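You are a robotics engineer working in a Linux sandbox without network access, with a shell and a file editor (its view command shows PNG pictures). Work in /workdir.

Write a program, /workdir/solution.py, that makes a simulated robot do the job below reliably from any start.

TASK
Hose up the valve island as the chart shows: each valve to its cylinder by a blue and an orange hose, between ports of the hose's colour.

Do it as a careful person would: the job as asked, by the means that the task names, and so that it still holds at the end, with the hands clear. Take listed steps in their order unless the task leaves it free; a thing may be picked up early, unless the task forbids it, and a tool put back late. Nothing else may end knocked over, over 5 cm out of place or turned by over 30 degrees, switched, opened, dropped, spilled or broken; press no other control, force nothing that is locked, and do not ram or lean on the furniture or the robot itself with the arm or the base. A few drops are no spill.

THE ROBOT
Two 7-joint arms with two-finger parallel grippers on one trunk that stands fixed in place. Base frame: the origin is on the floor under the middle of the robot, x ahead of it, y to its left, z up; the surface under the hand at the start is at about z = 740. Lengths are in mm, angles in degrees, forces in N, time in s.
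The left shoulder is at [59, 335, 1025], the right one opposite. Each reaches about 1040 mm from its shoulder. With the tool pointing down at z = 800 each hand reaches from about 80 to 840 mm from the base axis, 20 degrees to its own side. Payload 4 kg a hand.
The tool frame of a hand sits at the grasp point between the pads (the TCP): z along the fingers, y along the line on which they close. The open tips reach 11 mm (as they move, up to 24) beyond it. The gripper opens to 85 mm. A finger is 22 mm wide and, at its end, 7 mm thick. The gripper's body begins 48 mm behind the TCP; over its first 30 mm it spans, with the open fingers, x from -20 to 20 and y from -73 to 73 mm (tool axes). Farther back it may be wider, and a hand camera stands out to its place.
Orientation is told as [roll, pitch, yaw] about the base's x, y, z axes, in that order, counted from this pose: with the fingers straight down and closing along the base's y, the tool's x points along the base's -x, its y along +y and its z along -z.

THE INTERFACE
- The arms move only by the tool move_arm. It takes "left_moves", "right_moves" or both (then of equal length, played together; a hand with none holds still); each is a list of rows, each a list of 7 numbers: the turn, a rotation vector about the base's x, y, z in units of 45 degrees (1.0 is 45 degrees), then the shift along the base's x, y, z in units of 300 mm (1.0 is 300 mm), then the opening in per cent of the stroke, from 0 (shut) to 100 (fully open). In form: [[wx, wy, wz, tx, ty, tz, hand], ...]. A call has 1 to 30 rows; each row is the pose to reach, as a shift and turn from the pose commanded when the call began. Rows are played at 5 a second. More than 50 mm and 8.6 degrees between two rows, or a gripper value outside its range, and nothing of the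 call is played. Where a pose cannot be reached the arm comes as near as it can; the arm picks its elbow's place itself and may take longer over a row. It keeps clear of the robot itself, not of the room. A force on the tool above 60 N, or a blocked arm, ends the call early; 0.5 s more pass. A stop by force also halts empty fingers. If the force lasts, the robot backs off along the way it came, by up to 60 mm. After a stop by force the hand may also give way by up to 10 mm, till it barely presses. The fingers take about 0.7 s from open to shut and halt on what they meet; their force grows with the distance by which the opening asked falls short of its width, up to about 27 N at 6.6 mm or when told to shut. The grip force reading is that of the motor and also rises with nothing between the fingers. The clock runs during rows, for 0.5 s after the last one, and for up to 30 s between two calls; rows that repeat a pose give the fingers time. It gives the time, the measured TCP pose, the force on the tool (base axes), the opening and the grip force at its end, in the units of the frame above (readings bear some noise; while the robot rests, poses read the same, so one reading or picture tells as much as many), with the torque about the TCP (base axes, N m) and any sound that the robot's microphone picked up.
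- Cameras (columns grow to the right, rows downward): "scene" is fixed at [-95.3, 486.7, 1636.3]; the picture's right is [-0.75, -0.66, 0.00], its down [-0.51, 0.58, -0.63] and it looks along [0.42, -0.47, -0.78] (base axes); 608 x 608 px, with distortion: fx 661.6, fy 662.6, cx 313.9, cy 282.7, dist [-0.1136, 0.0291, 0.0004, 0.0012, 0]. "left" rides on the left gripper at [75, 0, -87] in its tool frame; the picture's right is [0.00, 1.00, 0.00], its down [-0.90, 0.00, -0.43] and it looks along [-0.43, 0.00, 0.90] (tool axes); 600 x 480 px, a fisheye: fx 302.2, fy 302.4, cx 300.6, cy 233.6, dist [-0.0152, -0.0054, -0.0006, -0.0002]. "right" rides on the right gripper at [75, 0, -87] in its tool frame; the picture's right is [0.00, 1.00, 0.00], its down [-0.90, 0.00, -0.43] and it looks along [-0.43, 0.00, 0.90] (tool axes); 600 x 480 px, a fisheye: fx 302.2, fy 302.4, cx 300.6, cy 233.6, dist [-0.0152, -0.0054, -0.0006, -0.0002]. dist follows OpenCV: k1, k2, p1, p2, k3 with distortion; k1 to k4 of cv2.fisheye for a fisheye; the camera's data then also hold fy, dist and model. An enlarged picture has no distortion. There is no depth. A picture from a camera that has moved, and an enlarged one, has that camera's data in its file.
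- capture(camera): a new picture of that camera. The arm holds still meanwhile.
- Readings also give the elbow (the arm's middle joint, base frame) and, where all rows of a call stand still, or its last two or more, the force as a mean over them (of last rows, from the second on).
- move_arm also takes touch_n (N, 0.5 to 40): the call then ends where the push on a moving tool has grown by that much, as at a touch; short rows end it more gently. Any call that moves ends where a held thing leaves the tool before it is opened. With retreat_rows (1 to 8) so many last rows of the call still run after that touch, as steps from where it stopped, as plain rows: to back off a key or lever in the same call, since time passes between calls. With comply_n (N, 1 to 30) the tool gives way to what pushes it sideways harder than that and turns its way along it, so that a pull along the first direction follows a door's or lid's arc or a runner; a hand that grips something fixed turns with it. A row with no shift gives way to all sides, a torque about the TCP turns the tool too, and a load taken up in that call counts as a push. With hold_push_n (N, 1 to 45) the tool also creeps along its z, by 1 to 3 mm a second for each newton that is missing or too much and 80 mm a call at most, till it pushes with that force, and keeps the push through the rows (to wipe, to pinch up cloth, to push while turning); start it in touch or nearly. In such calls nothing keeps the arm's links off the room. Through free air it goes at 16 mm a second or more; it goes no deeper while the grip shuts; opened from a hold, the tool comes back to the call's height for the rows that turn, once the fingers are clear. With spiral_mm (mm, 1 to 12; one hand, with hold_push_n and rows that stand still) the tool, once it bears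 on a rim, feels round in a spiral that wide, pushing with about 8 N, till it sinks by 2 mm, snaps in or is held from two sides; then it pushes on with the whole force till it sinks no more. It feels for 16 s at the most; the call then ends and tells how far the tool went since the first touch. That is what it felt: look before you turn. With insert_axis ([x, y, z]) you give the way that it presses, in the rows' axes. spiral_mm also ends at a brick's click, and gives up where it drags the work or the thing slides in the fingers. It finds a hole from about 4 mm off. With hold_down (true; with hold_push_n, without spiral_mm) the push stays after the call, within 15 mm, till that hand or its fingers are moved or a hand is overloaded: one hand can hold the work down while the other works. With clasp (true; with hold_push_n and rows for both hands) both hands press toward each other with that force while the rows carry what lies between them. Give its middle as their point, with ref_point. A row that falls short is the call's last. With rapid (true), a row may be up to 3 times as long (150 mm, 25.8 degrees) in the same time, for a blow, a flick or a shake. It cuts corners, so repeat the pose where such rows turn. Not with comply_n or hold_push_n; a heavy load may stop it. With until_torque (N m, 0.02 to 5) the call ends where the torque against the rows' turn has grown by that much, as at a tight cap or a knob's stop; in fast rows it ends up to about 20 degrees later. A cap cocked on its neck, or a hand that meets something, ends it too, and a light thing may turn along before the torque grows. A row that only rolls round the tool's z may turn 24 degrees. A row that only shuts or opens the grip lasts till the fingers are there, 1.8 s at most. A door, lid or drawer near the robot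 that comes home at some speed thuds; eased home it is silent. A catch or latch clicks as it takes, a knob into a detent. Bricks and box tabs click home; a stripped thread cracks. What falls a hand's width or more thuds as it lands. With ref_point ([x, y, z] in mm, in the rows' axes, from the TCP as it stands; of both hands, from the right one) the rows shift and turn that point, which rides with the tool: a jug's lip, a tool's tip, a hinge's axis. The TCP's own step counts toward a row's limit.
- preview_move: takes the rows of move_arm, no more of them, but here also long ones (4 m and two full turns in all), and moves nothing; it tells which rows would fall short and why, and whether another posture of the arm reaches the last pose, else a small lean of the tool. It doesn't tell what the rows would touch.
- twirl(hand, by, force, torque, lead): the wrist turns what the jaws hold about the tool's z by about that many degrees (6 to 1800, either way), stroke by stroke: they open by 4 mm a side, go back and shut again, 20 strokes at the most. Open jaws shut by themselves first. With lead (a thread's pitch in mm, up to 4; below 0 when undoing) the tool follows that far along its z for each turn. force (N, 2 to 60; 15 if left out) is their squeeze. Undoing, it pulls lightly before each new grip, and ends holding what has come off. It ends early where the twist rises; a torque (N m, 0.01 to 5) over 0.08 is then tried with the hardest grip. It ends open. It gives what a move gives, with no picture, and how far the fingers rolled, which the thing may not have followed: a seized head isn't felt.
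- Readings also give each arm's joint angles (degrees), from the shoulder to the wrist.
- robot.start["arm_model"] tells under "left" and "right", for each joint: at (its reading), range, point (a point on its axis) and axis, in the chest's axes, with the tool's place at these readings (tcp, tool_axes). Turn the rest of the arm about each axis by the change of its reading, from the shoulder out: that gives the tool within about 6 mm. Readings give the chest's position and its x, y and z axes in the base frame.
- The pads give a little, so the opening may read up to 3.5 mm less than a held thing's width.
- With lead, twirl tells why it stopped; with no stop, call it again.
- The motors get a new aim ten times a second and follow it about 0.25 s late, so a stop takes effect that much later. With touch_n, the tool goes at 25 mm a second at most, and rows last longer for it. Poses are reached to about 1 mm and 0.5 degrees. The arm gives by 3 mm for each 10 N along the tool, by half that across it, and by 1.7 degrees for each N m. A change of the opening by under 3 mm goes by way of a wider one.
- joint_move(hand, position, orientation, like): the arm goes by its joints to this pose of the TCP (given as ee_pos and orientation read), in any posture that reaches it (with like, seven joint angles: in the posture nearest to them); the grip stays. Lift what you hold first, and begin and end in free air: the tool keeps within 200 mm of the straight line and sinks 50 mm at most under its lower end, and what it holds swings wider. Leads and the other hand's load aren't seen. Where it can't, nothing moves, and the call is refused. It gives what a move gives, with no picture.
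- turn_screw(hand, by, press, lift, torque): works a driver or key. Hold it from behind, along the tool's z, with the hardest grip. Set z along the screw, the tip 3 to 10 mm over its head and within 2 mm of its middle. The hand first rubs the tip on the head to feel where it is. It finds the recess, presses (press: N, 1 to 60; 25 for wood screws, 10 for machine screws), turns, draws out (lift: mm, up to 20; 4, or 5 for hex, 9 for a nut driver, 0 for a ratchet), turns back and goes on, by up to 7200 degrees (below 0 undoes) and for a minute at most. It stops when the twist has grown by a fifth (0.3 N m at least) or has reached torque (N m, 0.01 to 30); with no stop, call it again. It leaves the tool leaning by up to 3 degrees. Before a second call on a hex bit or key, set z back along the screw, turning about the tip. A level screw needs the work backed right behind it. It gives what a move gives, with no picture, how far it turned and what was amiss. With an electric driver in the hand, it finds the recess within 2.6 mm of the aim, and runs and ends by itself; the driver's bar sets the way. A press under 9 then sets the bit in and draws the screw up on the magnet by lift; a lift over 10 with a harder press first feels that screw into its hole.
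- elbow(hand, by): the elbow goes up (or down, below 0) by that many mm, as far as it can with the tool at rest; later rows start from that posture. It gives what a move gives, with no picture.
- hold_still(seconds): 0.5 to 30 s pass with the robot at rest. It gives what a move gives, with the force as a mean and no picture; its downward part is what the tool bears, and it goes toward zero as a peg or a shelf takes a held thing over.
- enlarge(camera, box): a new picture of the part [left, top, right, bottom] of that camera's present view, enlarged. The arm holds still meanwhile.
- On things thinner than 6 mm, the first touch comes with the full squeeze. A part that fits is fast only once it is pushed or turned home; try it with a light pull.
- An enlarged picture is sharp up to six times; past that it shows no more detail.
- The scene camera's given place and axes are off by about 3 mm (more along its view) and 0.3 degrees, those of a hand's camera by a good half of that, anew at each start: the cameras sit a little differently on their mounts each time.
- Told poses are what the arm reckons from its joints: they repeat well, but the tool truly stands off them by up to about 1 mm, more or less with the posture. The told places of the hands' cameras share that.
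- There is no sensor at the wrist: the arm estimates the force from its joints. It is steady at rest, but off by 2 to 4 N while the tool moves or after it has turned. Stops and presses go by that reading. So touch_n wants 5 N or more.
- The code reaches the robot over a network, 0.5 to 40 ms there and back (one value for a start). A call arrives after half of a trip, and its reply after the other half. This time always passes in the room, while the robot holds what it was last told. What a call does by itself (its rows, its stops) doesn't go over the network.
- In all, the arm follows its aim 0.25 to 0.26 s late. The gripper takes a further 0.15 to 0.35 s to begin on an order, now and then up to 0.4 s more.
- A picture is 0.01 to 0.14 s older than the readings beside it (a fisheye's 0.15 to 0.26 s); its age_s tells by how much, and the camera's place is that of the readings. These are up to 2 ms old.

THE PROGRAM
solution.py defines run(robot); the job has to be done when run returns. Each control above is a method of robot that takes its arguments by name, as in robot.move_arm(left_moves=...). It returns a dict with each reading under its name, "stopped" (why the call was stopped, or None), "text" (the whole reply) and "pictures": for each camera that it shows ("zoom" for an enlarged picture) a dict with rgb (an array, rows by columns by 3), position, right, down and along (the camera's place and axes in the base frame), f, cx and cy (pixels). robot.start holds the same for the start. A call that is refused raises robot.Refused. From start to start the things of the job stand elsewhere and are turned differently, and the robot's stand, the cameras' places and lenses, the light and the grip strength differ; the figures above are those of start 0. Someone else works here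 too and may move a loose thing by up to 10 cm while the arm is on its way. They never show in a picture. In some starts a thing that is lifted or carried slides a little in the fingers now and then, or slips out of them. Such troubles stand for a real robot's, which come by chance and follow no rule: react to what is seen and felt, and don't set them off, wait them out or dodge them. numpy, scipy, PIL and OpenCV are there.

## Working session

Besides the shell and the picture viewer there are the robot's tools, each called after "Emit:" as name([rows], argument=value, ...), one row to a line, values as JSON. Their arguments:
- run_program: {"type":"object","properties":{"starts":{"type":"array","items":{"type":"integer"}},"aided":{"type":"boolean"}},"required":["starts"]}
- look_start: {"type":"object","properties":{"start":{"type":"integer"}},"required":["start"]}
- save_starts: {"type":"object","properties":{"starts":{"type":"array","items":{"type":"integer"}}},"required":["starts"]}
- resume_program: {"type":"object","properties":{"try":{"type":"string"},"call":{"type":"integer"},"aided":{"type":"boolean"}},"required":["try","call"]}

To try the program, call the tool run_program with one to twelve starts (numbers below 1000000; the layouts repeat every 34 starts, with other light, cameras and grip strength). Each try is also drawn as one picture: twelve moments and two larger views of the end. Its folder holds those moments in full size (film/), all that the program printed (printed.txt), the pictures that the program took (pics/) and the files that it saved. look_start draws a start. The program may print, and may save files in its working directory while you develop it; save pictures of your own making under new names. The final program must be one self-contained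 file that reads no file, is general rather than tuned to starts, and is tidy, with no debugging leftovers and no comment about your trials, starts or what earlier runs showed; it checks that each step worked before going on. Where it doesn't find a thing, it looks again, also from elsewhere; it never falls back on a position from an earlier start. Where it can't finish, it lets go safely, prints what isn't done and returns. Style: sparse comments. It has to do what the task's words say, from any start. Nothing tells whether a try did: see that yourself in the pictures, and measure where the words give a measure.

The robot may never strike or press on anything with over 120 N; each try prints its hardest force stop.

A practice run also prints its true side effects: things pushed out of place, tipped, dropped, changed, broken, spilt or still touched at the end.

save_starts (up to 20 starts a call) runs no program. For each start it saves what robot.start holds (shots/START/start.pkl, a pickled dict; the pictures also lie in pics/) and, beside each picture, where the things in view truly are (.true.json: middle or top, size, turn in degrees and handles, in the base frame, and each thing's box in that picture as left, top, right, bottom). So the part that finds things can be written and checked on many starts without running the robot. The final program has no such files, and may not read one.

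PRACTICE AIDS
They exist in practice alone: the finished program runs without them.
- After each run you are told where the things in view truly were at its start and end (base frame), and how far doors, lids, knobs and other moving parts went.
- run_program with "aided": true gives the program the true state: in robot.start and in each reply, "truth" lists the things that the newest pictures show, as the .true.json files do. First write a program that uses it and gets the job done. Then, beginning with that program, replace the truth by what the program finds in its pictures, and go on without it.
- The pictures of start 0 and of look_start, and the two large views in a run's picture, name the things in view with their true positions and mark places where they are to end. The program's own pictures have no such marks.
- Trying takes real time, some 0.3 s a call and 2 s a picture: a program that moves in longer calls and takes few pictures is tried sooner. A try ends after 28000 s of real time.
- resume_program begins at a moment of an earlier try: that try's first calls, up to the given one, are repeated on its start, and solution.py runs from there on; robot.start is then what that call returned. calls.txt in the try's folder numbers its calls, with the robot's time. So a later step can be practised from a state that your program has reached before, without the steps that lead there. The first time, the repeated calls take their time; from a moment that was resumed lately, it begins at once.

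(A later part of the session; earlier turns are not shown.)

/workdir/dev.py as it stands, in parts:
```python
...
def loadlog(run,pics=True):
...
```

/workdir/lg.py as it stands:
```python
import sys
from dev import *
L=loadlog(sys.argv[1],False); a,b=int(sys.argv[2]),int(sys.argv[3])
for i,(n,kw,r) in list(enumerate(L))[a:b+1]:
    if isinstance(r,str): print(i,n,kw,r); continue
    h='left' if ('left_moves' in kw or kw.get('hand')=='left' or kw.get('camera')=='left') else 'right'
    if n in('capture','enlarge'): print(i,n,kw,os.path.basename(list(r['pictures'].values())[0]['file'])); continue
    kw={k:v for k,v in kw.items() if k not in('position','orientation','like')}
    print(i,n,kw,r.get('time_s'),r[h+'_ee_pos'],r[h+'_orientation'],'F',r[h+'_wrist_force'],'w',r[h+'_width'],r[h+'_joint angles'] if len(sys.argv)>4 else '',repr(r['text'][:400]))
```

```bash
cd /workdir; for s in 34 35 40 45; do echo "=== $s"; grep -v -e "cand" -e landings -e "^ " runs/015_start$s/dbg.txt | cut -c1-210; done
```

```text
=== 34
[18 56s] calibration 0.06 [0.5 0.7 0.1] [4 5 8 8 8 8 8 8 6 7 5 6]
[18 56s] bench [ 470.1 -100.6    0. ] 740.3 [4 5 8 8 8 8 8 8 6 7 5 6]
[35 90s] LEAD right (2, 'blue') [-144.   481.5  747.3] rest [-213.   -82.3    0. ] back 130.29 7.1 0
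[40 129s] close True [743.7  96.5   2.6   3.1] [0.9 0.2 0. ] [7.6 7.6 7.6]
[41 129s] preview every row is in reach
[46 136s] in hand [-0.2 -0.8  1.2  1.4 -0.2 15.4] 0.14 15.7
[55 167s] in hand [-0.3 -0.9  0.8  1.  -0.7 15. ] 0.33 15.7
[57 178s] felt [-1.7  5.3  4.5]  15.7 [-1.8, 5.0, -8.2] tilt 1.83 and): it sank and bears again, or is held fro
[58 181s] pushed -0.33 [ 3.2  3.  12.1] snap fell short tilt 0.63
[59 182s]    relaxed [-3.6 -0.6  9.6] snap
[59 182s] test press
[63 190s] pushed -1.45 [1.2 2.8 9.9] snap fell short tilt 0.52
[64 191s]    relaxed [-2.6 -0.6  8.6] snap
[69 199s]    obs done
[73 203s] TRAIL left (5, 'blue') back 155.29 3.08 0
[79 226s] close True [747.6   5.1   0.6   5.3] [-1.6  0.1  0. ] [7. 7. 7.]
[80 226s] preview every row is in reach
[85 232s] in hand [-0.1 -0.5  1.7 -0.2 -0.5 15.4] 0.18 15.7
[89 244s] in hand [-0.2 -0.5  1.3  0.  -0.8 15.4] 0.24 15.7
[91 250s] felt [-3.6  2.2  3.6]  15.7 [-3.8, 3.1, -8.6] tilt 1.91 nd): it sank and bears again, or is held from
[92 253s] pushed 3.61 [ 6.2 -2.9 11.4]  fell short tilt 0.73
[93 254s]    relaxed [-3.2  3.7  9.9] 
[97 262s] pushed 3.49 [ 4.5 -1.  12.7]  fell short tilt 1.01
[98 264s]    relaxed [-3.8  2.9 11.3] 
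[100 265s]    obs not seated
[104 273s] take out 15.7
[116 304s] TRAIL right (5, 'blue') back -129.71 5.98 0
[121 318s] close True [746.2 174.7   0.6  -3.8] [4.2 2.4 0. ] [7.2 7.2 7.2]
[122 318s] preview every row is in reach
[127 325s] in hand [ 1.4 -0.7  1.9  1.3 -0.7 15.7] 0.27 15.7
[131 336s] in hand [ 1.3 -0.8  1.6  0.6 -0.3 15.3] 0.3 15.7
[133 346s] felt [-2.5  1.5  4.6]  15.7 [-2.5, 1.4, -7.6] tilt 2.45 and): it sank and bears again, or is held fro
[134 349s] pushed 3.53 [ 4.1 -2.2 18.9]  fell short tilt 1.1
[135 350s]    relaxed [-3.7 -1.7 14.6] 
[139 358s] pushed 2.31 [ 1.1  0.9 15.9]  fell short tilt 1.0
[140 359s]    relaxed [ 0.4 -1.7 11.3] 
[142 360s]    obs not seated
[146 368s] take out 15.7
[157 389s] SHIFT left [-182.1 -122.4  747.3] [-213.   -82.3    0. ] 4.12
[163 408s] close True [745.7 141.   -0.5  -4.3] [-1.6 -2.3  0. ] [-3.  -0.5  2.  -3.  -0.5  2. ]
[164 408s] preview every row is in reach
[180 442s] TRAIL right (5, 'blue') back 130.29 4.24 1
[185 459s] close True [745.9 327.5   0.    4.2] [4.  1.9 0. ] [6.9 6.9 6.9]
[186 459s] preview every row is in reach
[191 467s] in hand [-0.5 -1.3  1.  -2.2  2.9 15.5] 0.09 15.7
[195 478s] in hand [-0.6 -1.3  1.  -1.9  2.7 15.4] 0.11 15.7
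[197 498s] felt [-2.7  2.2  2. ]  15.7 [-2.2, 1.3, -5.3] tilt 3.97 
[198 501s] pushed -0.07 [ 2.5 -0.6 21.2] snap fell short tilt 0.57
[199 502s]    relaxed [ 1.4  1.7 15.5] snap
[203 508s]    obs done
[212 520s] LEAD right (1, 'blue') [-191.7  438.4  747.3] rest [-157.7 -140.1    0. ] back 155.29 7.28 0
[218 556s] close True [746.2  96.3   1.4  -4.2] [2.3 0.6 0. ] [6.5 6.5 6.5]
[219 556s] preview every row is in reach
[224 563s] in hand [ 0.5 -0.7  1.4  1.4 -0.8 15.3] 0.16 15.7
[233 594s] in hand [ 0.4 -0.5  1.4  0.9 -2.1 15.8] 0.38 15.7
[235 608s] felt [-4.4  5.   4.1]  15.7 [-4.8, 5.3, -8.8] tilt 3.26 and): it sank and bears again, or is held fro
[236 611s] pushed -0.61 [ 1.3  2.7 11.8] snap fell short tilt 0.52
[237 612s]    relaxed [-0.7 -1.6  8.2] snap
[241 619s]    obs done
[245 623s] TRAIL left (4, 'blue') back 155.29 1.49 0
[251 638s] close True [747.5  26.4   0.2   4.9] [-1.1 -0.4  0. ] [6.9 6.9 6.9]
[252 638s] preview every row is in reach
=== 35
[21 52s] calibration 0.05 [0.2 0.3 0.2] [4 4 8 8 8 8 8 8 7 8 5 4]
[21 52s] bench [620.3 -50.1   0. ] 739.25 [4 4 8 8 8 8 8 8 7 8 5 4]
[38 81s] LEAD right (5, 'blue') [-201.4  424.9  746.3] rest [-137.9  -37.7    0. ] back -154.95 7.15 0
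[43 116s] close True [745.1  86.6   1.9   5.5] [ 2.6 -1.   0. ] [7.5 7.5 7.5]
[44 116s] preview every row is in reach
[49 123s] in hand [-0.1 -0.5  2.3  0.8  2.1 15.2] 0.14 15.6
[59 158s] in hand [-0.2 -0.5  1.9  1.2  0.5 15.1] 0.21 15.6
[61 170s] felt [-3.2  0.9  2.5]  13.7 [-3.4, 0.9, -10.4] tilt 2.8 and): it sank and bears again, or is held fro
[62 172s] pushed 2.19 [ 5.8 -0.4 15.7]  fell short tilt 0.95
[63 173s]    relaxed [-4.2 -1.8 11.7] 
[67 181s] pushed 3.97 [ 1.6  1.7 17.3]  fell short tilt 1.03
[68 182s]    relaxed [ 0.4 -1.5 13.2] 
[70 184s]    obs not seated
[74 192s] take out 13.7
[102 247s] LEAD left (5, 'blue') [-82.2  53.3 746.3] rest [-137.9  -37.7    0. ] back 155.05 7.97 0
[108 271s] close True [745.7 254.2  -1.2   6. ] [0.1 0.8 0. ] [7.3 7.3 7.3]
[109 271s] preview every row is in reach
[114 278s] in hand [ 0.1 -0.4  1.8 -0.7 -1.  15.4] 0.09 15.6
[123 310s] in hand [-0.  -0.4  1.5 -0.  -0.9 15.3] 0.16 15.6
[125 321s] felt [-2.7  3.1  3.4]  13.7 [-3.2, 4.0, -9.9] tilt 1.4 nd): it sank and bears again, or is held from
[126 324s] pushed 3.05 [ 4.3 -2.5  9.1]  fell short tilt 0.82
[127 325s]    relaxed [-3.1  3.4  8.1] 
[131 333s] pushed 1.76 [3.3 0.7 5.5]  fell short tilt 0.56
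[132 334s]    relaxed [-2.8  1.3  4.1] 
[134 335s]    obs not seated
[138 343s] take out 13.7
[164 395s] LEAD left (5, 'blue') [-186.    96.2  746.3] rest [-137.9  -37.7    0. ] back 155.05 8.16 0
[170 418s] close True [745.4  71.8   1.3  -5.1] [0.3 0.  0. ] [7.3 7.3 7.3]
[171 418s] preview every row is in reach
[176 425s] in hand [ 0.  -0.5  1.2 -0.6 -0.8 15.3] 0.11 15.6
[185 456s] in hand [-0.1 -0.5  1.  -0.2 -0.5 15.3] 0.12 15.6
[187 461s] felt [0.9 0.3 5.8]  15.6 [0.3, 0.7, -7.2] tilt 2.0 nd): it sank and bears again, or is held from
[188 464s] pushed 5.18 [ 4.6 -3.7 10.7]  fell short tilt 0.97
[189 465s]    relaxed [-3.4  5.7  9.5] 
[193 474s] pushed 1.83 [ 0.  -0.8  8.7]  fell short tilt 0.44
[194 475s]    relaxed [1.7 0.3 7.6] 
[196 476s]    obs not seated
[200 484s] take out 15.6
[227 537s] LEAD right (5, 'blue') [-168.9  393.6  746.3] rest [-137.9  -37.7    0. ] back -154.95 6.81 0
[232 557s] close True [743.   97.2   3.1   4. ] [ 2.  -0.8  0. ] [7.4 7.4 7.4]
[233 557s] preview right hand would fall short: row 11, 12 (row 11: joint 7 at its end (1 is at the shoulder); short by 5.0 mm and 18.0 degrees; another posture of the arm reaches the last pose)
[233 557s] would fall short
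[251 582s] LEAD left (5, 'blue') [-142.9  128.3  746.3] rest [-137.9  -37.7    0. ] back 155.05 7.94 0
[257 609s] close True [744.7  83.6  -1.8  -5.7] [-0.1  0.4  0. ] [2.3 4.8 6.8]
[258 609s] preview every row is in reach
[263 616s] in hand [ 0.1 -0.5  1.8 -0.4 -1.2 15.3] 0.1 15.6
[270 645s]    REFUSED joint_move it found no way there; nothing moved
[272 647s]    REFUSED joint_move it found no way there; nothing moved
=== 40
[19 52s] calibration 0.05 [0.2 0.3 0.2] [2 5 7 8 8 8 8 8 6 8 6 5]
[19 52s] bench [570.9 -50.8   0. ] 739.79 [2 5 7 8 8 8 8 8 6 8 6 5]
[36 78s] LEAD right (2, 'blue') [-166.1  385.9  746.8] rest [-138.  -197.7    0. ] back 154.83 4.41 0
[41 116s] close True [748.4 270.9   1.2  -6.2] [ 1.  -1.7  0. ] [6.4 6.4 6.4]
[42 116s] preview every row is in reach
[47 123s] in hand [ 0.5 -0.5  1.9  0.3 -0.8 15.3] 0.17 15.6
[56 153s] in hand [ 0.2  0.4  1.2  0.8 -0.7 15.6] 0.32 15.2
[58 164s] felt [-3.1  0.2  3. ]  14.1 [-3.2, -0.5, -3.7] tilt 2.9 and): it sank and bears again, or is held fro
[59 167s] pushed -0.33 [ 3.6 -1.2  8.8] snap fell short tilt 0.46
[60 168s]    relaxed [-2.6  3.4  7.4] snap
[60 168s] test press
[64 177s] pushed 0.17 [ 4.2  1.7 11.5] snap fell short tilt 0.75
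[65 178s]    relaxed [-3.4  0.2  9.1] snap
[70 186s]    obs done
[74 190s] TRAIL left (5, 'blue') back 179.83 1.59 0
[80 206s] close True [745.8  52.4  -1.4   5.4] [0.4 0.9 0. ] [7.4 7.4 7.4]
[81 206s] preview every row is in reach
[86 212s] in hand [-0.2 -0.4  1.8  0.4  1.7 15.4] 0.12 15.6
[90 223s] in hand [-0.3 -0.4  1.3  0.5  2.1 15.2] 0.14 15.6
[92 228s] felt [0.  0.  5.5]  15.6 [-1.1, 0.4, -7.8] tilt 1.73 nd): it sank and bears again, or is held from
[93 231s] pushed 5.46 [ 4.3 -5.6 11. ]  fell short tilt 1.02
[94 232s]    relaxed [-4.7  5.6  9.4] 
[98 241s] pushed 1.47 [0.7 0.6 8. ]  fell short tilt 0.55
[99 242s]    relaxed [-0.5 -0.8  6.4] 
[101 244s]    obs not seated
[105 251s] take out 15.6
[117 275s] TRAIL right (5, 'blue') back -130.17 4.85 0
[122 286s] close True [750.2  27.9  19.7  -3.8] [1.4 2.  2. ] [8.8 8.8 8.8]
[123 286s] preview every row is in reach
[128 293s] in hand [ 0.4 -0.8  4.5 -1.2  2.8 15.4] 0.13 15.6
[132 305s] in hand [ 0.3 -1.   3.9 -0.9  2.3 15.7] 0.33 15.6
[134 315s] felt [-3.4 -2.1  3.5]  13.7 [-4.1, -2.4, -9.5] tilt 1.58 and): it sank and bears again, or is held fro
[135 318s] pushed -1.03 [ 2.2 -0.6  8.6] snap fell short tilt 0.33
[136 319s]    relaxed [-1.3 -1.4  6.6] snap
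[140 326s]    obs done
[149 341s] LEAD left (4, 'blue') [-108.9   40.7  746.8] rest [-157.7   37.9    0. ] back 179.83 3.62 0
[154 376s] close True [746.2  85.7   0.9  -5.3] [0.9 1.5 0. ] [6.8 6.8 6.8]
[155 376s] preview every row is in reach
[160 382s] in hand [-0.4 -0.4  1.4 -0.2 -0.6 15.2] 0.16 15.6
[169 413s] in hand [-0.5 -0.3  0.7  0.3  1.2 15.1] 0.14 15.6
[171 423s] felt [3.  1.4 4.3]  15.6 [3.0, 2.2, -8.9] tilt 2.82 nd): it sank and bears again, or is held from
[172 426s] pushed 3.44 [ 4.8 -4.8 12.2]  fell short tilt 0.54
[173 427s]    relaxed [-3.8  3.5 10.4] 
[177 436s] pushed 0.48 [ 0.3 -0.5  7.6]  fell short tilt 0.81
[178 437s]    relaxed [-0.5  0.   6.2] 
[183 443s]    obs done
[187 448s] TRAIL right (1, 'blue') back 179.83 1.0 0
[193 464s] close True [746.4 337.    0.6   4.2] [ 0.3 -0.6  0. ] [6.9 6.9 6.9]
[194 464s] preview every row is in reach
[199 471s] in hand [ 1.  -0.5  2.1  0.1  0.6 15.2] 0.14 15.6
[203 483s] in hand [ 0.9 -0.5  1.9 -0.2  0.2 15. ] 0.16 15.6
[205 502s] felt [ 1.4 -5.9  9.6]  13.7 [0.5, -6.6, -3.3] tilt 1.26 
[207 503s] in hand [-2.5 -0.3  0.4 -4.7 -0.9 16.5] 0.42 13.7
[209 514s] felt [-5.5  1.4  0.7]  13.7 [-6.1, 1.3, -9.0] tilt 2.86 and): it sank and bears again, or is held fro
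[210 516s] pushed 0.41 [ 5.2  2.2 10.5]  fell short tilt 0.65
[211 517s]    relaxed [-3.8 -1.9  7.1] 
[215 525s] pushed 2.83 [ 4.4  2.9 12.9]  fell short tilt 0.91
[216 526s]    relaxed [-2.9 -0.7  8.5] 
[218 528s]    obs not seated
[222 535s] take out 13.7
[233 555s] TRAIL right (1, 'blue') back 154.83 6.5 0
[238 562s] close True [745.4 166.1  -1.4  -4. ] [0.6 0.7 0. ] [6.7 6.7 6.7]
[239 562s] preview every row is in reach
[244 570s] in hand [ 0.7 -0.5  2.1  0.1  1.6 15.2] 0.16 15.6
[248 581s] in hand [ 0.6 -0.6  1.6 -0.2 -1.  15.1] 0.18 15.6
[250 595s] felt [-2.5 -0.4  0.8]  15.2 [-2.4, -0.9, -5.6] tilt 4.38 and): it sank and bears again, or is held fro
[251 597s] pushed -0.46 [ 4.7  2.  10.5] snap fell short tilt 0.34
[252 598s]    relaxed [-3.1  1.5  7. ] snap
[252 598s] test press
[256 607s] pushed 0.69 [ 3.6  2.8 12. ] snap fell short tilt 0.55
[257 608s]    relaxed [-4.  -0.8  9.1] snap
[262 616s]    obs done
[271 629s] LEAD right (0, 'blue') [-217.7  466.7  746.8] rest [-157.7    7.3    0. ] back 154.83 3.97 0
=== 45
[21 53s] calibration 0.06 [0.3 0.2 0.3] [3 4 8 8 8 8 8 8 7 8 4 4]
[21 53s] bench [ 670.5 -200.     0. ] 739.9 [3 4 8 8 8 8 8 8 7 8 4 4]
[38 81s] LEAD right (5, 'blue') [-174.9  486.   746.9] rest [-157.7  -56.7    0. ] back -130.07 3.24 0
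[43 114s] close True [746.9  76.1  -0.4  -5.3] [-0.3 -1.3  0. ] [6.8 6.8 6.8]
[44 114s] preview right hand would fall short: row 12, 13, 14, 15, 16, 17 (row 12: joint 7 at its end (1 is at the shoulder); short by 12.0 mm and 38.0 degrees; another posture of the arm reaches the last pose)
[44 114s] would fall short
[62 143s] LEAD right (5, 'blue') [-123.2  405.9  746.9] rest [-157.7  -56.7    0. ] back -130.07 3.19 0
[67 163s] close True [744.5  79.3   2.7  -4.3] [ 0.3 -0.4  0. ] [6.9 6.9 6.9]
[68 163s] preview right hand would fall short: row 12, 13, 14, 15, 16, 17 (row 12: joint 7 at its end (1 is at the shoulder); short by 12.0 mm and 38.0 degrees; another posture of the arm reaches the last pose)
[68 163s] would fall short
[86 191s] LEAD right (5, 'blue') [-187.3  404.4  746.9] rest [-157.7  -56.7    0. ] back -130.07 7.0 0
[91 217s] close True [749.1  93.6   2.1   9.2] [-0.1 -0.3  0. ] [-0.3 -0.3 -0.3]
[92 217s] preview right hand would fall short: row 12, 13, 14, 15, 16, 17 (row 12: joint 7 at its end (1 is at the shoulder); short by 12.0 mm and 37.0 degrees; another posture of the arm reaches the last pose)
[92 217s] would fall short
[110 245s] LEAD right (5, 'blue') [-123.4  406.   746.9] rest [-157.7  -56.7    0. ] back -155.07 9.34 0
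[115 268s] close True [746.7 259.3   0.7   5.8] [ 0.2 -0.4  0. ] [7.1 7.1 7.1]
[116 268s] preview every row is in reach
[121 275s] in hand [ 0.7 -0.4  1.5  0.1  2.1 15.3] 0.15 15.6
[130 308s] in hand [ 0.5 -0.   1.   1.5  1.2 16. ] 0.35 15.6
[132 313s] felt [-1.  -0.7  3.8]  15.6 [-1.1, 0.0, -8.1] tilt 1.69 and): it sank and bears again, or is held fro
[133 315s] pushed 3.48 [ 4.1 -2.3 14.6]  fell short tilt 0.83
[134 317s]    relaxed [-3.4  0.  12. ] 
[138 325s] pushed 4.04 [ 8.4 -0.  16.9]  fell short tilt 1.04
[139 326s]    relaxed [-7.6 -3.8 12.5] 
[141 327s]    obs not seated
[145 336s] take out 15.6
[173 392s] LEAD right (5, 'blue') [-175.5  485.2  746.9] rest [-157.7  -56.7    0. ] back 179.93 9.77 0
[178 420s] close True [745.8 256.1   0.9  -4.6] [ 0.3 -0.6  0. ] [7.1 7.1 7.1]
[179 420s] preview every row is in reach
[184 426s] in hand [ 0.  -0.4  0.8  0.6  1.4 15.2] 0.18 15.6
[193 460s] in hand [-0.1 -0.1  0.7  1.2 -2.7 15.7] 0.36 15.6
[195 470s] felt [-2.9  2.7  4. ]  15.6 [-3.4, 2.4, -8.2] tilt 2.54 and): it sank and bears again, or is held fro
[196 472s] pushed 3.0 [ 3.1  0.6 12.8]  fell short tilt 1.14
[197 474s]    relaxed [ 0.3 -0.9  8.7] 
[201 482s] pushed 3.67 [ 2.7  1.4 12.5]  fell short tilt 1.27
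[202 483s]    relaxed [-1.3 -1.1 10.6] 
[204 484s]    obs not seated
[208 492s] take out 14.8
[236 548s] LEAD right (5, 'blue') [-217.7  383.5  746.9] rest [-157.7  -56.7    0. ] back -130.07 3.19 0
[241 570s] close True [746.8 257.    0.5   5.3] [0.1 0.1 0. ] [7.2 7.2 7.2]
[242 570s] preview right hand would fall short: row 12, 13, 14, 15, 16, 17 (row 12: joint 7 at its end (1 is at the shoulder); short by 13.0 mm and 37.0 degrees; another posture of the arm reaches the last pose
[242 570s] would fall short
[260 598s] LEAD right (5, 'blue') [-217.5  383.8  746.9] rest [-157.7  -56.7    0. ] back 179.93 9.7 0
[265 624s] close True [746.5 257.1   0.4   5.3] [ 0.3 -0.6  0. ] [6.7 6.7 6.7]
[266 624s] preview every row is in reach
[271 631s] in hand [ 0.3 -0.4  1.6  0.7  2.  15.3] 0.15 15.6
```

```bash
cd /workdir; python3 lg.py 015_start34 88 100; python3 - <<'E'
from dev import *
L=loadlog('015_start34',False)
for i in (91,92,93):
    print(L[i][1], {k:v for k,v in L[i][2].items() if k!='pictures' and not k.startswith('right')})
E
```

```text
88 move_arm {'left_moves': 13} 243.8 [495.0, -328.2, 838.2] [0.3, -60.0, -24.8] F [0.1, -2.9, 0.7] w 15.7  "left joints allow a turn about the tool's z of: [300.0, -130.0]"
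89 enlarge {'camera': 'left', 'box': [205, 160, 387, 342]} 111_zoom.png
90 move_arm {'left_moves': 5, 'touch_n': 12} 245.5 [494.4, -329.0, 827.9] [-0.4, -60.0, -24.6] F [-0.7, 0.6, -1.1] w 15.7  "left joints allow a turn about the tool's z of: [310.0, -130.0]"
91 move_arm {'left_moves': 5, 'hold_push_n': 10, 'spiral_mm': 5, 'insert_axis': [0, 0, -1]} 250.5 [490.7, -326.4, 815.1] [-0.3, -61.9, -24.5] F [-1.3, 0.7, -1.3] w 15.7  "left joints allow a turn about the tool's z of: [310.0, -120.0]\nthe left tool went since the first touch: [-3.8, 3.1, -8.6]\nstopped in row 5 (left hand): it sank and bears again, or is held from two sides; the commanded pose is now the measured one"
92 move_arm {'left_moves': 11, 'touch_n': 38} 253.2 [492.8, -327.7, 814.9] [-0.3, -60.7, -24.3] F [-4.4, 5.2, 11.4] w 15.7  "left joints allow a turn about the tool's z of: [310.0, -120.0]"
93 move_arm {'left_moves': 3} 254.3 [492.9, -327.7, 814.9] [-0.3, -60.7, -24.3] F [-3.2, 3.7, 9.9] w 15.7  "left joints allow a turn about the tool's z of: [310.0, -120.0]"
94 move_arm {'left_moves': 3} 256.3 [492.8, -327.6, 815.0] [-0.3, -60.8, -24.3] F [-0.8, -0.5, 0.8] w 27.3  "left joints allow a turn about the tool's z of: [310.0, -130.0]"
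95 move_arm {'left_moves': 5} 257.8 [495.3, -327.7, 835.0] [0.8, -59.0, -25.8] F [0.1, -0.7, 0.3] w 27.3  "left joints allow a turn about the tool's z of: [300.0, -140.0]"
96 move_arm {'left_moves': 3} 259.3 [494.8, -328.4, 836.6] [0.6, -59.1, -25.7] F [-1.6, 0.2, 3.1] w 7.6  "left joints allow a turn about the tool's z of: [300.0, -140.0]"
97 move_arm {'left_moves': 13, 'touch_n': 38} 262.4 [497.3, -329.7, 835.4] [-0.9, -60.8, -23.5] F [-3.7, 2.8, 12.7] w 7.6  "left joints allow a turn about the tool's z of: [310.0, -130.0]"
98 move_arm {'left_moves': 3} 263.6 [497.4, -329.8, 835.5] [-0.7, -60.7, -23.7] F [-3.8, 2.9, 11.3] w 7.6  "left joints allow a turn about the tool's z of: [310.0, -130.0]"
99 move_arm {'left_moves': 3} 264.7 [496.8, -329.1, 835.7] [-0.5, -60.2, -24.0] F [-2.3, 0.3, 4.4] w 7.6  "left joints allow a turn about the tool's z of: [300.0, -130.0]"
100 enlarge {'camera': 'scene', 'box': [100, 100, 500, 500]} 124_zoom.png
{'left_moves': 5, 'hold_push_n': 10, 'spiral_mm': 5, 'insert_axis': [0, 0, -1]} {'stopped': 'stopped in row 5 (left hand): it sank and bears again, or is held from two sides; the commanded pose is now the measured one', 'text': "left joints allow a turn about the tool's z of: [310.0, -120.0]\nthe left tool went since the first touch: [-3.8, 3.1, -8.6]\nstopped in row 5 (left hand): it sank and bears again, or is held from two sides; the commanded pose is now the measured one", 'time_s': 250.5, 'left_ee_pos': [490.7, -326.4, 815.1], 'left_orientation': [-0.3, -61.9, -24.5], 'left_wrist_force': [-1.3, 0.7, -1.3], 'left_mean force': [-0.53, 1.76, 4.94], 'left_ft_torque': [-0.17, -0.25, 0.15], 'left_width': 15.7, 'left_grip_force': 41.7, 'left_joint angles': [58.8, 67.2, -23.9, 77.3, -62.9, -56.4, -130.6], 'left_elbow': [266.1, 2.1, 1189.9],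 "left joints allow a turn about the tool's z of": [310.0, -120.0], 'the left tool went since the first touch': [-3.8, 3.1, -8.6], 'chest position': [0.0, -0.0, 1024.9], 'chest axes': [[1.0, 0.0, 0.0], [0.0, 1.0, 0.0], [0.0, 0.0, 1.0]], 'stopped in row 5 (left hand)': 'it sank and bears again, or is held from two sides; the commanded pose is now the measured one'}
{'left_moves': 11, 'touch_n': 38} {'stopped': None, 'text': "left joints allow a turn about the tool's z of: [310.0, -120.0]", 'time_s': 253.2, 'left_ee_pos': [492.8, -327.7, 814.9], 'left_orientation': [-0.3, -60.7, -24.3], 'left_wrist_force': [-4.4, 5.2, 11.4], 'left_mean force': [-4.6, 5.07, 11.57], 'left_ft_torque': [-0.18, -0.16, 0.16], 'left_width': 15.7, 'left_grip_force': 41.5, 'left_joint angles': [58.4, 67.1, -24.4, 76.2, -64.6, -55.4, -128.5], 'left_elbow': [268.1, 3.9, 1190.8], "left joints allow a turn about the tool's z of": [310.0, -120.0], 'chest position': [-0.3, 0.2, 1024.9], 'chest axes': [[1.0, 0.0, 0.0003], [0.0, 1.0, -0.0003], [-0.0003, 0.0003, 1.0]]}
{'left_moves': 3} {'stopped': None, 'text': "left joints allow a turn about the tool's z of: [310.0, -120.0]", 'time_s': 254.3, 'left_ee_pos': [492.9, -327.7, 814.9], 'left_orientation': [-0.3, -60.7, -24.3], 'left_wrist_force': [-3.2, 3.7, 9.9], 'left_mean force': [-3.35, 3.56, 9.8], 'left_ft_torque': [-0.12, -0.14, 0.14], 'left_width': 15.7, 'left_grip_force': 41.5, 'left_joint angles': [58.4, 67.1, -24.4, 76.3, -64.6, -55.4, -128.4], 'left_elbow': [268.1, 3.9, 1190.8], "left joints allow a turn about the tool's z of": [310.0, -120.0], 'chest position': [-0.2, 0.2, 1024.9], 'chest axes': [[1.0, 0.0, 0.0002], [0.0, 1.0, -0.0002], [-0.0002, 0.0002, 1.0]]}
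```

```bash
cd /workdir; for s in 46 47 48 50 51 52; do echo "=== $s"; grep -v -e "cand" -e landings -e "^ " -e "close True" -e "every row" -e relaxed -e calibration runs/015_start$s/dbg.txt | cut -c1-130; done
```

```text
=== 46
[19 52s] bench [ 570.6 -100.3    0. ] 739.73 [3 5 7 8 8 8 8 8 6 8 5 5]
[36 79s] LEAD right (5, 'blue') [-41.2 464.5 746.7] rest [-138.   -37.6    0. ] back -130.0 6.93 0
[42 116s] preview right hand would fall short: row 12, 13, 14, 15, 16, 17 (row 12: joint 7 at its end (1 is at the shoulder); shor
[42 116s] would fall short
[60 143s] LEAD left (5, 'blue') [-77.1 101.1 746.7] rest [-138.   -37.6    0. ] back 155.0 7.2 0
[72 173s] in hand [-0.  -0.4  1.1 -1.  -1.3 15.2] 0.17 15.6
[81 206s] in hand [-0.2 -0.3  0.6 -0.2 -0.5 15.1] 0.16 15.6
[83 222s] felt [0.4 1.8 5. ]  13.7 [0.4, 3.2, -8.2] tilt 2.06 nd): it sank and bears again, or is held from
[84 225s] pushed 5.12 [ 9.  -2.  11.5]  fell short tilt 0.56
[89 234s] pushed 2.56 [-0.   1.   9.1]  fell short tilt 0.81
[92 236s]    obs not seated
[96 244s] take out 13.7
[123 296s] LEAD right (5, 'blue') [-132.7  446.7  746.7] rest [-138.   -37.6    0. ] back -130.0 7.01 0
[123 296s]    REFUSED joint_move it found no way there; nothing moved
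[131 317s] preview right hand would fall short: row 12, 13, 14, 15, 16, 17 (row 12: joint 7 at its end (1 is at the shoulder); sho
[131 317s] would fall short
[149 343s] LEAD left (5, 'blue') [-193.6   54.4  746.7] rest [-138.   -37.6    0. ] back 155.0 7.26 0
[161 372s] in hand [-0.3 -0.3  2.3 -0.5 -1.  15. ] 0.23 15.6
[170 404s] in hand [-0.5 -0.3  1.1  0.3  0.  15. ] 0.22 15.6
[172 420s] felt [0.6 2.6 7.8]  14.1 [0.2, 2.5, -5.5] tilt 2.19 nd): it sank and bears again, or is held from
[173 423s] pushed 5.12 [ 8.9 -4.1 13. ]  fell short tilt 0.59
[178 432s] pushed -1.61 [0.7 1.8 5.5]  fell short tilt 0.22
[184 440s]    obs done
[189 449s] TRAIL right (2, 'blue') back 155.0 1.01 0
[200 469s] in hand [ 0.4 -0.5  0.9  0.6  1.2 15.3] 0.09 15.6
[204 480s] in hand [ 0.2 -0.5  2.1  0.8  1.3 15. ] 0.14 15.6
[206 485s] felt [-0.5  1.5  4.8]  15.6 [-0.6, 0.5, -7.7] tilt 1.2 and): it sank and bears again, or is held fro
[207 487s] pushed 3.79 [ 3.5  3.8 18.1]  fell short tilt 1.23
[212 495s] pushed 4.71 [-1.   0.5  0.9]  stopped in row 5 (right hand): the held thing left the tool; the commanded pose is now th
[215 498s]    obs not seated
[219 505s] take out 15.6
[230 525s] TRAIL right (2, 'blue') back -180.0 6.57 0
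[241 539s] in hand [ 0.5 -0.6  2.9  0.7  1.  15.2] 0.27 15.6
[243 543s] CARRY STOP stopped in row 4 (right hand): the held thing left the tool; the commanded pose is now the measured one 0.0 
[246 547s]    obs failed
[250 551s] TRAIL left (2, 'blue') back -180.0 12.27 0
[256 567s] close False [752.3   9.   24.4   8. ] [0.4 1.  5.5] [9.4 9.4 9.4]
[262 574s] in hand [-0.1  0.4  3.5  0.7 -2.9 14.7] 0.23 14.8
[266 586s] in hand [-0.2  0.5  3.5  1.1 -2.1 14.7] 0.27 14.8
[268 595s] felt [-4.9  1.2  4.8]  13.7 [-4.8, 1.9, -8.3] tilt 1.48 nd): it sank and bears again, or is held from
[269 598s] pushed 0.08 [ 3.3 -3.1  9.8] snap fell short tilt 0.34
[274 606s]    obs done
[282 616s] LEAD left (4, 'blue') [-75.5 104.9 746.7] rest [-157.7   37.8    0. ] back -180.0 3.38 0
=== 47
[19 52s] bench [570.1 -50.1   0. ] 740.07 [3 5 7 8 8 8 8 8 6 8 3 5]
[36 78s] LEAD right (5, 'blue') [-259.1  431.1  747.1] rest [-137.9  -37.7    0. ] back -129.94 4.58 0
[42 116s] preview right hand would fall short: row 12, 13, 14, 15, 16, 17 (row 12: joint 7 at its end (1 is at the shoulder); shor
[42 116s] would fall short
[60 143s] LEAD left (5, 'blue') [-204.4   27.3  747.1] rest [-137.9  -37.7    0. ] back 155.06 4.64 0
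[72 178s] in hand [-0.1 -0.7  1.7 -0.3 -2.6 15.3] 0.14 15.6
[81 210s] in hand [-0.6 -0.1  0.6  1.3  0.9 15.4] 0.19 15.6
[83 214s] felt [-0.3  1.1  5. ]  15.6 [0.0, 1.0, -7.1] tilt 1.41 nd): it sank and bears again, or is held from
[84 217s] pushed 4.51 [ 5.  -2.4 10.7]  fell short tilt 0.82
[89 227s] pushed 4.41 [ 6.6 -1.4  9.9]  fell short tilt 0.43
[92 229s]    obs not seated
[96 237s] take out 15.2
[123 289s] LEAD right (5, 'blue') [-219.8  342.2  747.1] rest [-137.9  -37.7    0. ] back -129.94 3.94 0
[134 317s] in hand [ 0.3 -0.5  1.4  0.5  1.6 15.3] 0.07 15.6
[142 346s] in hand [ 0.2 -0.3  0.8  0.8  2.2 15.1] 0.16 15.6
[144 356s] felt [-3.7 -2.5  4.2]  15.6 [-3.6, -2.6, -8.9] tilt 2.05 and): it sank and bears again, or is held fro
[145 358s] pushed -0.25 [ 3.3 -2.1 11.3] snap fell short tilt 0.56
[146 360s] test press
[150 368s] pushed -0.86 [ 3.9 -1.4 10.8] snap fell short tilt 0.51
[156 376s]    obs done
[160 381s] TRAIL right (2, 'blue') back 155.06 1.5 0
[171 404s] in hand [ 1.2 -0.5  2.7  0.2  2.5 15.3] 0.15 15.6
[175 415s] in hand [ 1.1 -0.6  2.9 -2.5 -4.1 16.7] 0.38 14.8
[177 426s] felt [-2.9  0.9  3. ]  13.6 [-2.6, 0.7, -5.8] tilt 3.71 and): it sank and bears again, or is held fro
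[178 428s] pushed 0.75 [ 4.4  2.4 11.8] snap fell short tilt 0.44
[183 436s]    obs done
[192 450s] LEAD left (4, 'blue') [-131.5  122.8  747.1] rest [-157.6   37.9    0. ] back -179.94 3.76 0
[203 486s] in hand [ 0.4 -0.7  2.1 -0.5 -2.4 15.3] 0.15 15.6
[212 518s] in hand [ 0.2  0.3  3.7  1.   1.4 15.2] 0.32 15.2
[214 528s] felt [-4.5  2.   5.3]  13.6 [-4.9, 2.5, -7.6] tilt 1.24 nd): it sank and bears again, or is held from
[215 531s] pushed 3.09 [ 6.9 -3.9 11.4]  fell short tilt 0.76
[220 541s] pushed 3.16 [ 2.   0.2 11.4]  fell short tilt 0.62
[223 543s]    obs not seated
[227 551s] take out 13.6
[244 588s] LEAD left (4, 'blue') [-241.9   66.8  747.1] rest [-157.6   37.9    0. ] back -179.94 3.51 0
[255 608s] in hand [-0.3 -0.7  2.4 -0.9 -2.1 15.3] 0.21 15.6
=== 48
[19 52s] bench [519.6 -50.2   0. ] 740.08 [3 4 6 8 8 8 8 8 7 8 4 6]
[36 81s] LEAD right (5, 'blue') [-216.8  410.4  747.1] rest [-220.2 -179.6    0. ] back -130.17 11.29 0
[42 118s] preview right hand would fall short: row 12, 13, 14, 15, 16, 17 (row 12: joint 2, 7 at its end (1 is at the shoulder); s
[42 118s] would fall short
[60 145s] LEAD left (5, 'blue') [-94.4 116.4 747.1] rest [-138.   -37.3    0. ] back 154.83 11.3 0
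[72 177s] in hand [-0.  -0.1  1.5 -1.2  0.4 15.5] 0.3 15.6
[81 210s] in hand [-0.7 -0.1  3.5 -3.5 -2.2 15.4] 0.48 13.7
[83 218s] felt [ 3.9 -1.   5.4]  13.7 [3.6, -0.5, -7.5] tilt 1.79 nd): it sank and bears again, or is held from
[84 221s] pushed 5.06 [ 9.5 -2.5 14. ]  fell short tilt 0.22
[89 231s] pushed 1.68 [ 2.8 -3.2  8.7]  fell short tilt 0.74
[92 233s]    obs not seated
[96 241s] take out 13.7
[123 293s] LEAD right (5, 'blue') [-183.5  426.7  747.1] rest [-220.2 -179.6    0. ] back -130.17 11.36 0
[129 316s] preview right hand would fall short: row 12, 13, 14, 15, 16, 17 (row 12: joint 2, 7 at its end (1 is at the shoulder); 
[129 316s] would fall short
[147 342s] LEAD right (2, 'blue') [-143.1  462.5  747.1] rest [-157.7 -178.     0. ] back 154.83 11.54 0
[158 376s] in hand [ 0.2 -0.4  0.8 -0.2 -0.5 15.3] 0.14 15.6
[167 407s] in hand [-0.2 -0.5  2.3  0.1  0.6 15.1] 0.33 15.6
[169 424s] felt [-3.7  0.8 -0.2]  15.6 [-3.6, 0.6, -7.5] tilt 2.85 and): it sank and bears again, or is held fro
[170 426s] pushed -1.16 [ 3.2  3.  10.1] snap fell short tilt 0.42
[171 427s] test press
[175 435s] pushed -1.5 [2.1 0.1 9.5] snap fell short tilt 0.57
[181 444s]    obs done
[185 448s] TRAIL right (5, 'blue') back 129.83 3.43 1
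[190 457s] no room
[194 461s] TRAIL right (5, 'blue') back 154.83 9.45 1
[199 470s] no room
[203 474s] TRAIL right (5, 'blue') back 154.83 16.2 0
[208 483s] no room
[212 487s] SHIFT right [-172.5 -158.1  747.1] [-220.2  -55.3    0. ] 11.05
[233 522s] SHIFT right [-219.7  -52.2  747.1] [-226.    0.    0.] 9.02
[242 538s] bad grip 11.2
[250 548s] TRAIL right (5, 'blue') back 154.83 18.17 0
[255 558s] no room
[259 562s] SHIFT left [-217.   -50.4  747.1] [-226.    0.    0.] 13.03
[267 581s] bad grip 21.7
[270 587s] START OVER
[276 602s] take out 15.6
=== 50
[19 54s] bench [ 520.  -149.8    0. ] 739.95 [4 5 8 8 8 8 8 8 7 8 2 6]
[36 83s] LEAD right (5, 'blue') [-64.7 451.6 747. ] rest [-220.2 -179.9    0. ] back -130.08 8.32 0
[42 121s] preview right hand would fall short: row 12, 13, 14, 15, 16, 17 (row 12: joint 2, 7 at its end (1 is at the shoulder); s
[42 121s] would fall short
[60 148s] LEAD right (5, 'blue') [-252.   451.6  747. ] rest [-175.2  -78.8    0. ] back -130.08 8.34 0
[66 170s] preview right hand would fall short: row 12, 13, 14, 15, 16, 17 (row 12: joint 2, 7 at its end (1 is at the shoulder); s
[66 170s] would fall short
[84 197s] LEAD right (5, 'blue') [-177.4  426.6  747. ] rest [-220.2 -179.9    0. ] back -130.08 8.43 0
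[90 223s] preview right hand would fall short: row 12, 13, 14, 15, 16, 17 (row 12: joint 2, 7 at its end (1 is at the shoulder); s
[90 223s] would fall short
[108 250s] LEAD right (2, 'blue') [-67.4 450.3 747. ] rest [-157.6 -178.     0. ] back 154.92 12.92 0
[119 282s] in hand [ 0.  -0.6  2.4  0.6  1.5 15.3] 0.13 15.5
[128 312s] in hand [-0.1 -0.6  1.7  0.2  0.5 15.2] 0.22 15.5
[130 320s] felt [-2.2  3.   3.9]  15.5 [-2.4, 3.2, -9.1] tilt 2.7 and): it sank and bears again, or is held fro
[131 323s] pushed 0.18 [ 1.4  5.1 15.1] snap fell short tilt 0.76
[132 324s] test press
[136 332s] pushed -0.45 [ 1.1  2.5 13.7] snap fell short tilt 0.59
[142 341s]    obs done
[146 345s] TRAIL right (5, 'blue') back -130.08 3.2 0
[151 366s] no room
[155 371s] TRAIL left (5, 'blue') back 129.92 16.2 1
[161 389s] no room
[166 398s] TRAIL right (5, 'blue') back -155.08 16.43 1
[171 413s] close False [750.2  44.6  22.1  -8.6] [1.  1.4 1.6] [-3.7 -3.7 -3.7]
[171 413s] no room
[175 417s] SHIFT right [-181.4 -188.2  749.1] [-175.2 -156.3    0. ] 11.58
[180 427s] close False [749.   44.5  22.5  -3.4] [ 1.   1.2 -0. ] [-0.3 -0.3 -0.3  3.7  3.7  3.7]
[196 452s] TRAIL right (5, 'blue') back -130.08 2.28 0
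[208 484s] in hand [ 0.3 -0.8  3.2 -0.   2.1 15.4] 0.19 15.5
[212 496s] in hand [ 0.2 -0.9  4.4 -0.6  1.8 15.2] 0.24 15.3
[214 514s] felt [-4.4 -5.2 11.5]  13.6 [-4.9, -4.3, -0.6] tilt 0.86 
[216 516s] in hand [-1.7 -0.8  5.2  4.5 -0.5 15.9] 0.51 13.6
[218 525s] felt [0.  0.5 2.3]  13.6 [0.1, -0.6, -4.8] tilt 1.8 and): it sank and bears again, or is held fro
[219 527s] pushed -0.93 [ 4.2 -5.3 13.6] snap fell short tilt 0.53
[224 535s]    obs done
[233 550s] LEAD left (4, 'blue') [-229.6   88.8  747. ] rest [-138.    57.5    0. ] back 154.92 8.88 0
[244 593s] in hand [-0.3 -0.6  2.3 -0.8 -1.7 15.2] 0.22 15.5
[253 625s] in hand [-0.6 -0.9  1.8  0.2  0.8 15.4] 0.24 15.5
[255 629s] felt [ 0.7 -0.7  6.2]  15.5 [0.6, 0.1, -6.3] tilt 1.43 nd): it sank and bears again, or is held from
[256 632s] pushed 5.57 [ 3.8 -1.3 14.5]  fell short tilt 0.81
[261 642s] pushed 1.46 [ 1.8 -2.7  8.4]  fell short tilt 0.95
=== 51
[19 50s] bench [520.2 -50.5   0. ] 740.36 [3 4 6 8 8 8 8 8 7 8 3 6]
[36 78s] LEAD right (2, 'blue') [-157.8  453.1  747.4] rest [-157.7 -178.     0. ] back 155.07 7.91 0
[47 118s] in hand [ 0.1 -0.5  2.7  1.5  1.  15.5] 0.22 15.6
[56 148s] in hand [-0.2 -0.3  1.5  0.5 -1.1 16.3] 0.43 15.6
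[58 168s] felt [-3.5  4.7  0.3]  13.9 [-3.1, 3.8, -8.7] tilt 3.55 
[59 170s] pushed -0.7 [ 1.9  2.4 19.1] snap fell short tilt 0.59
[60 171s] test press
[64 179s] pushed -0.22 [ 5.4  2.2 12.7] snap fell short tilt 0.65
[70 188s]    obs done
[74 192s] TRAIL left (5, 'blue') back 155.07 1.61 0
[86 213s] in hand [ 0.2 -0.2  2.3 -0.6  2.7 16.2] 0.44 13.9
[90 225s] in hand [ 2.5 -0.3 13.  -0.5  1.4 14.9] 0.59 13.7
[92 243s] felt [-0.8  2.3  0.3] snap 13.7 [-0.3, 2.2, -6.4] tilt 4.31 nd): it sank and bears again, or is held from
[93 245s] pushed 0.46 [ 6.  -1.7  9.2] snap fell short tilt 0.44
[98 252s]    obs done
[106 269s] LEAD left (4, 'blue') [-113.8   80.8  747.4] rest [-138.    57.4    0. ] back -179.93 8.33 0
[117 306s] in hand [ 0.9 -0.5  1.6  0.  -3.  15.3] 0.23 15.6
[126 337s] in hand [ 0.8  0.2  3.2 -4.2 -2.3 15.8] 0.4 15.1
[128 344s] felt [-3.   1.5  2.9]  13.7 [-3.3, 1.3, -9.8] tilt 2.68 nd): it sank and bears again, or is held from
[129 346s] pushed 2.69 [ 6.7 -4.1 11. ]  fell short tilt 0.23
[134 356s] pushed 1.85 [ 3.1 -2.1 11.3]  fell short tilt 0.53
[137 358s]    obs not seated
[141 366s] take out 13.7
[158 402s] LEAD right (1, 'blue') [-153.8  428.4  747.4] rest [-220.1  -17.3    0. ] back 155.07 8.94 0
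[170 430s] in hand [-0.  -0.6  1.9  0.7  2.5 15.4] 0.18 15.6
[179 461s] in hand [ 0.8 -1.2  6.1  5.2  4.  15.4] 0.6 15.1
[181 473s] felt [-0.7  1.7  3.7]  13.7 [-0.2, 1.5, -3.3] tilt 2.68 and): it sank and bears again, or is held fro
[182 476s] pushed 0.68 [ 4.3  6.9 14.4] snap fell short tilt 0.44
[187 484s]    obs done
[191 488s] TRAIL right (4, 'blue') back 155.07 2.1 0
[202 503s] in hand [ 0.8 -0.9  2.5 -0.4  2.1 15. ] 0.17 15.1
[206 514s] in hand [ 0.7 -1.2  1.9  2.   5.4 15.7] 0.38 15.6
[208 529s] felt [-3.2  4.2  3. ]  13.7 [-3.1, 4.7, -10.4] tilt 3.64 and): it sank and bears again, or is held fro
[209 532s] pushed -0.57 [ 4.6  6.  12.9] snap fell short tilt 0.62
[210 533s] test press
[214 541s] pushed -0.28 [ 7.6  3.9 13.6] snap fell short tilt 0.41
[220 550s]    obs done
[229 563s] LEAD right (0, 'blue') [-250.5  469.5  747.4] rest [-213.1  102.8    0. ] back 155.07 6.91 0
[241 607s] in hand [-0.2 -0.6  1.2  0.6  2.4 15.3] 0.21 15.6
[250 639s] in hand [-0.2 -0.7  0.8  0.4  1.8 15.2] 0.27 15.6
=== 52
[21 62s] bench [ 670.3 -149.9    0. ] 739.97 [4 5 8 8 8 8 8 8 7 8 5 4]
[38 88s] LEAD right (5, 'blue') [-44.5 380.4 747. ] rest [-220.2 -179.5    0. ] back -129.95 5.96 0
[44 121s] preview right hand would fall short: row 12, 13, 14, 15, 16, 17 (row 12: joint 7 at its end (1 is at the shoulder); shor
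[44 121s] would fall short
[62 149s] LEAD right (5, 'blue') [-261.2  438.4  747. ] rest [-220.2 -179.5    0. ] back -129.95 5.99 0
[68 168s] preview right hand would fall short: row 12, 13, 14, 15, 16, 17 (row 12: joint 7 at its end (1 is at the shoulder); shor
[68 168s] would fall short
[86 197s] LEAD right (5, 'blue') [-138.9  391.1  747. ] rest [-220.2 -179.5    0. ] back -129.95 5.95 0
[92 217s] preview right hand would fall short: row 12, 13, 14, 15, 16, 17 (row 12: joint 7 at its end (1 is at the shoulder); shor
[92 217s] would fall short
[110 243s] LEAD left (2, 'blue') [-152.5   33.   747. ] rest [-220.2  -55.3    0. ] back 130.05 9.32 0
[122 277s] in hand [ 0.1 -0.4  0.7 -0.7 -1.8 15.3] 0.09 15.6
[131 309s] in hand [-0.1 -0.4  1.7 -1.4  0.7 15. ] 0.22 15.6
[133 325s] felt [-1.5  0.7 -0.2]  15.3 [-0.9, 1.2, -6.5] tilt 1.49 nd): it sank and bears again, or is held from
[134 327s] pushed -0.04 [ 5.3 -0.   6.4]  fell short tilt 0.59
[139 336s] pushed 1.42 [ 3.8  0.8 10.6]  fell short tilt 0.81
[142 338s]    obs not seated
[146 346s] take out 15.3
[186 418s] LEAD left (2, 'blue') [-89.8  33.3 747. ] rest [-220.2  -55.3    0. ] back 130.05 9.82 0
[198 452s] in hand [-0.1 -0.3  1.  -0.2 -2.5 15.3] 0.16 15.6
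[207 485s] in hand [-0.3 -0.4  0.3 -0.7  0.4 15.1] 0.23 15.6
[209 489s] felt [ 0.6 -0.2  4.9]  15.6 [0.1, 0.4, -7.1] tilt 1.48 nd): it sank and bears again, or is held from
[210 492s] pushed 4.22 [ 6.6  0.4 13.6]  fell short tilt 0.72
[215 502s] pushed 2.8 [1.5 0.7 8.5]  fell short tilt 0.71
[218 504s]    obs not seated
[222 512s] take out 15.6
[248 563s] LEAD right (5, 'blue') [-179.1  406.5  747. ] rest [-220.2 -179.5    0. ] back -129.95 5.96 0
[254 586s] preview right hand would fall short: row 12, 13, 14, 15, 16, 17 (row 12: joint 7 at its end (1 is at the shoulder); sho
[254 586s] would fall short
[272 612s] LEAD right (5, 'blue') [-112.3  365.8  747. ] rest [-220.2 -179.5    0. ] back -129.95 6.16 0
[278 635s] preview right hand would fall short: row 12, 13, 14, 15, 16, 17 (row 12: joint 7 at its end (1 is at the shoulder); sho
[278 635s] would fall short
```

```bash
cd /workdir; cp -r src src_v3; cat > solution.py <<'E'
import numpy as np
def run(robot):
    s=robot.start
    h='left' if s['left_width']<20 else 'right'
    def show(tag,r):
        print(tag, r['time_s'], r[h+'_ee_pos'], r[h+'_orientation'], 'F', r.get(h+'_mean force', r[h+'_wrist_force']), 'T', r[h+'_ft_torque'], r[h+'_width'], r.get('heard',''), str(r.get('stopped'))[:90])
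    show('start',s)
    def mv(d,n=3,**k):
        rows=[[0,0,0,d[0]/300,d[1]/300,d[2]/300,0]]*n
        r=robot.move_arm(**{h+'_moves':rows},**k); show(str(d)+str(k),r); return r
    for i in range(22):
        r=mv([0,0,-2.0])
        if 'snap' in str(r.get('heard','')) or r[h+'_wrist_force'][2]>35: break
    mv([0,0,0],4,hold_push_n=5,insert_axis=[0,0,-1])
    mv([0,0,0],4)
    mv([0,0,0],4,hold_push_n=20,insert_axis=[0,0,-1])
    mv([0,0,0],4)
E
```

```text
(no output)
```

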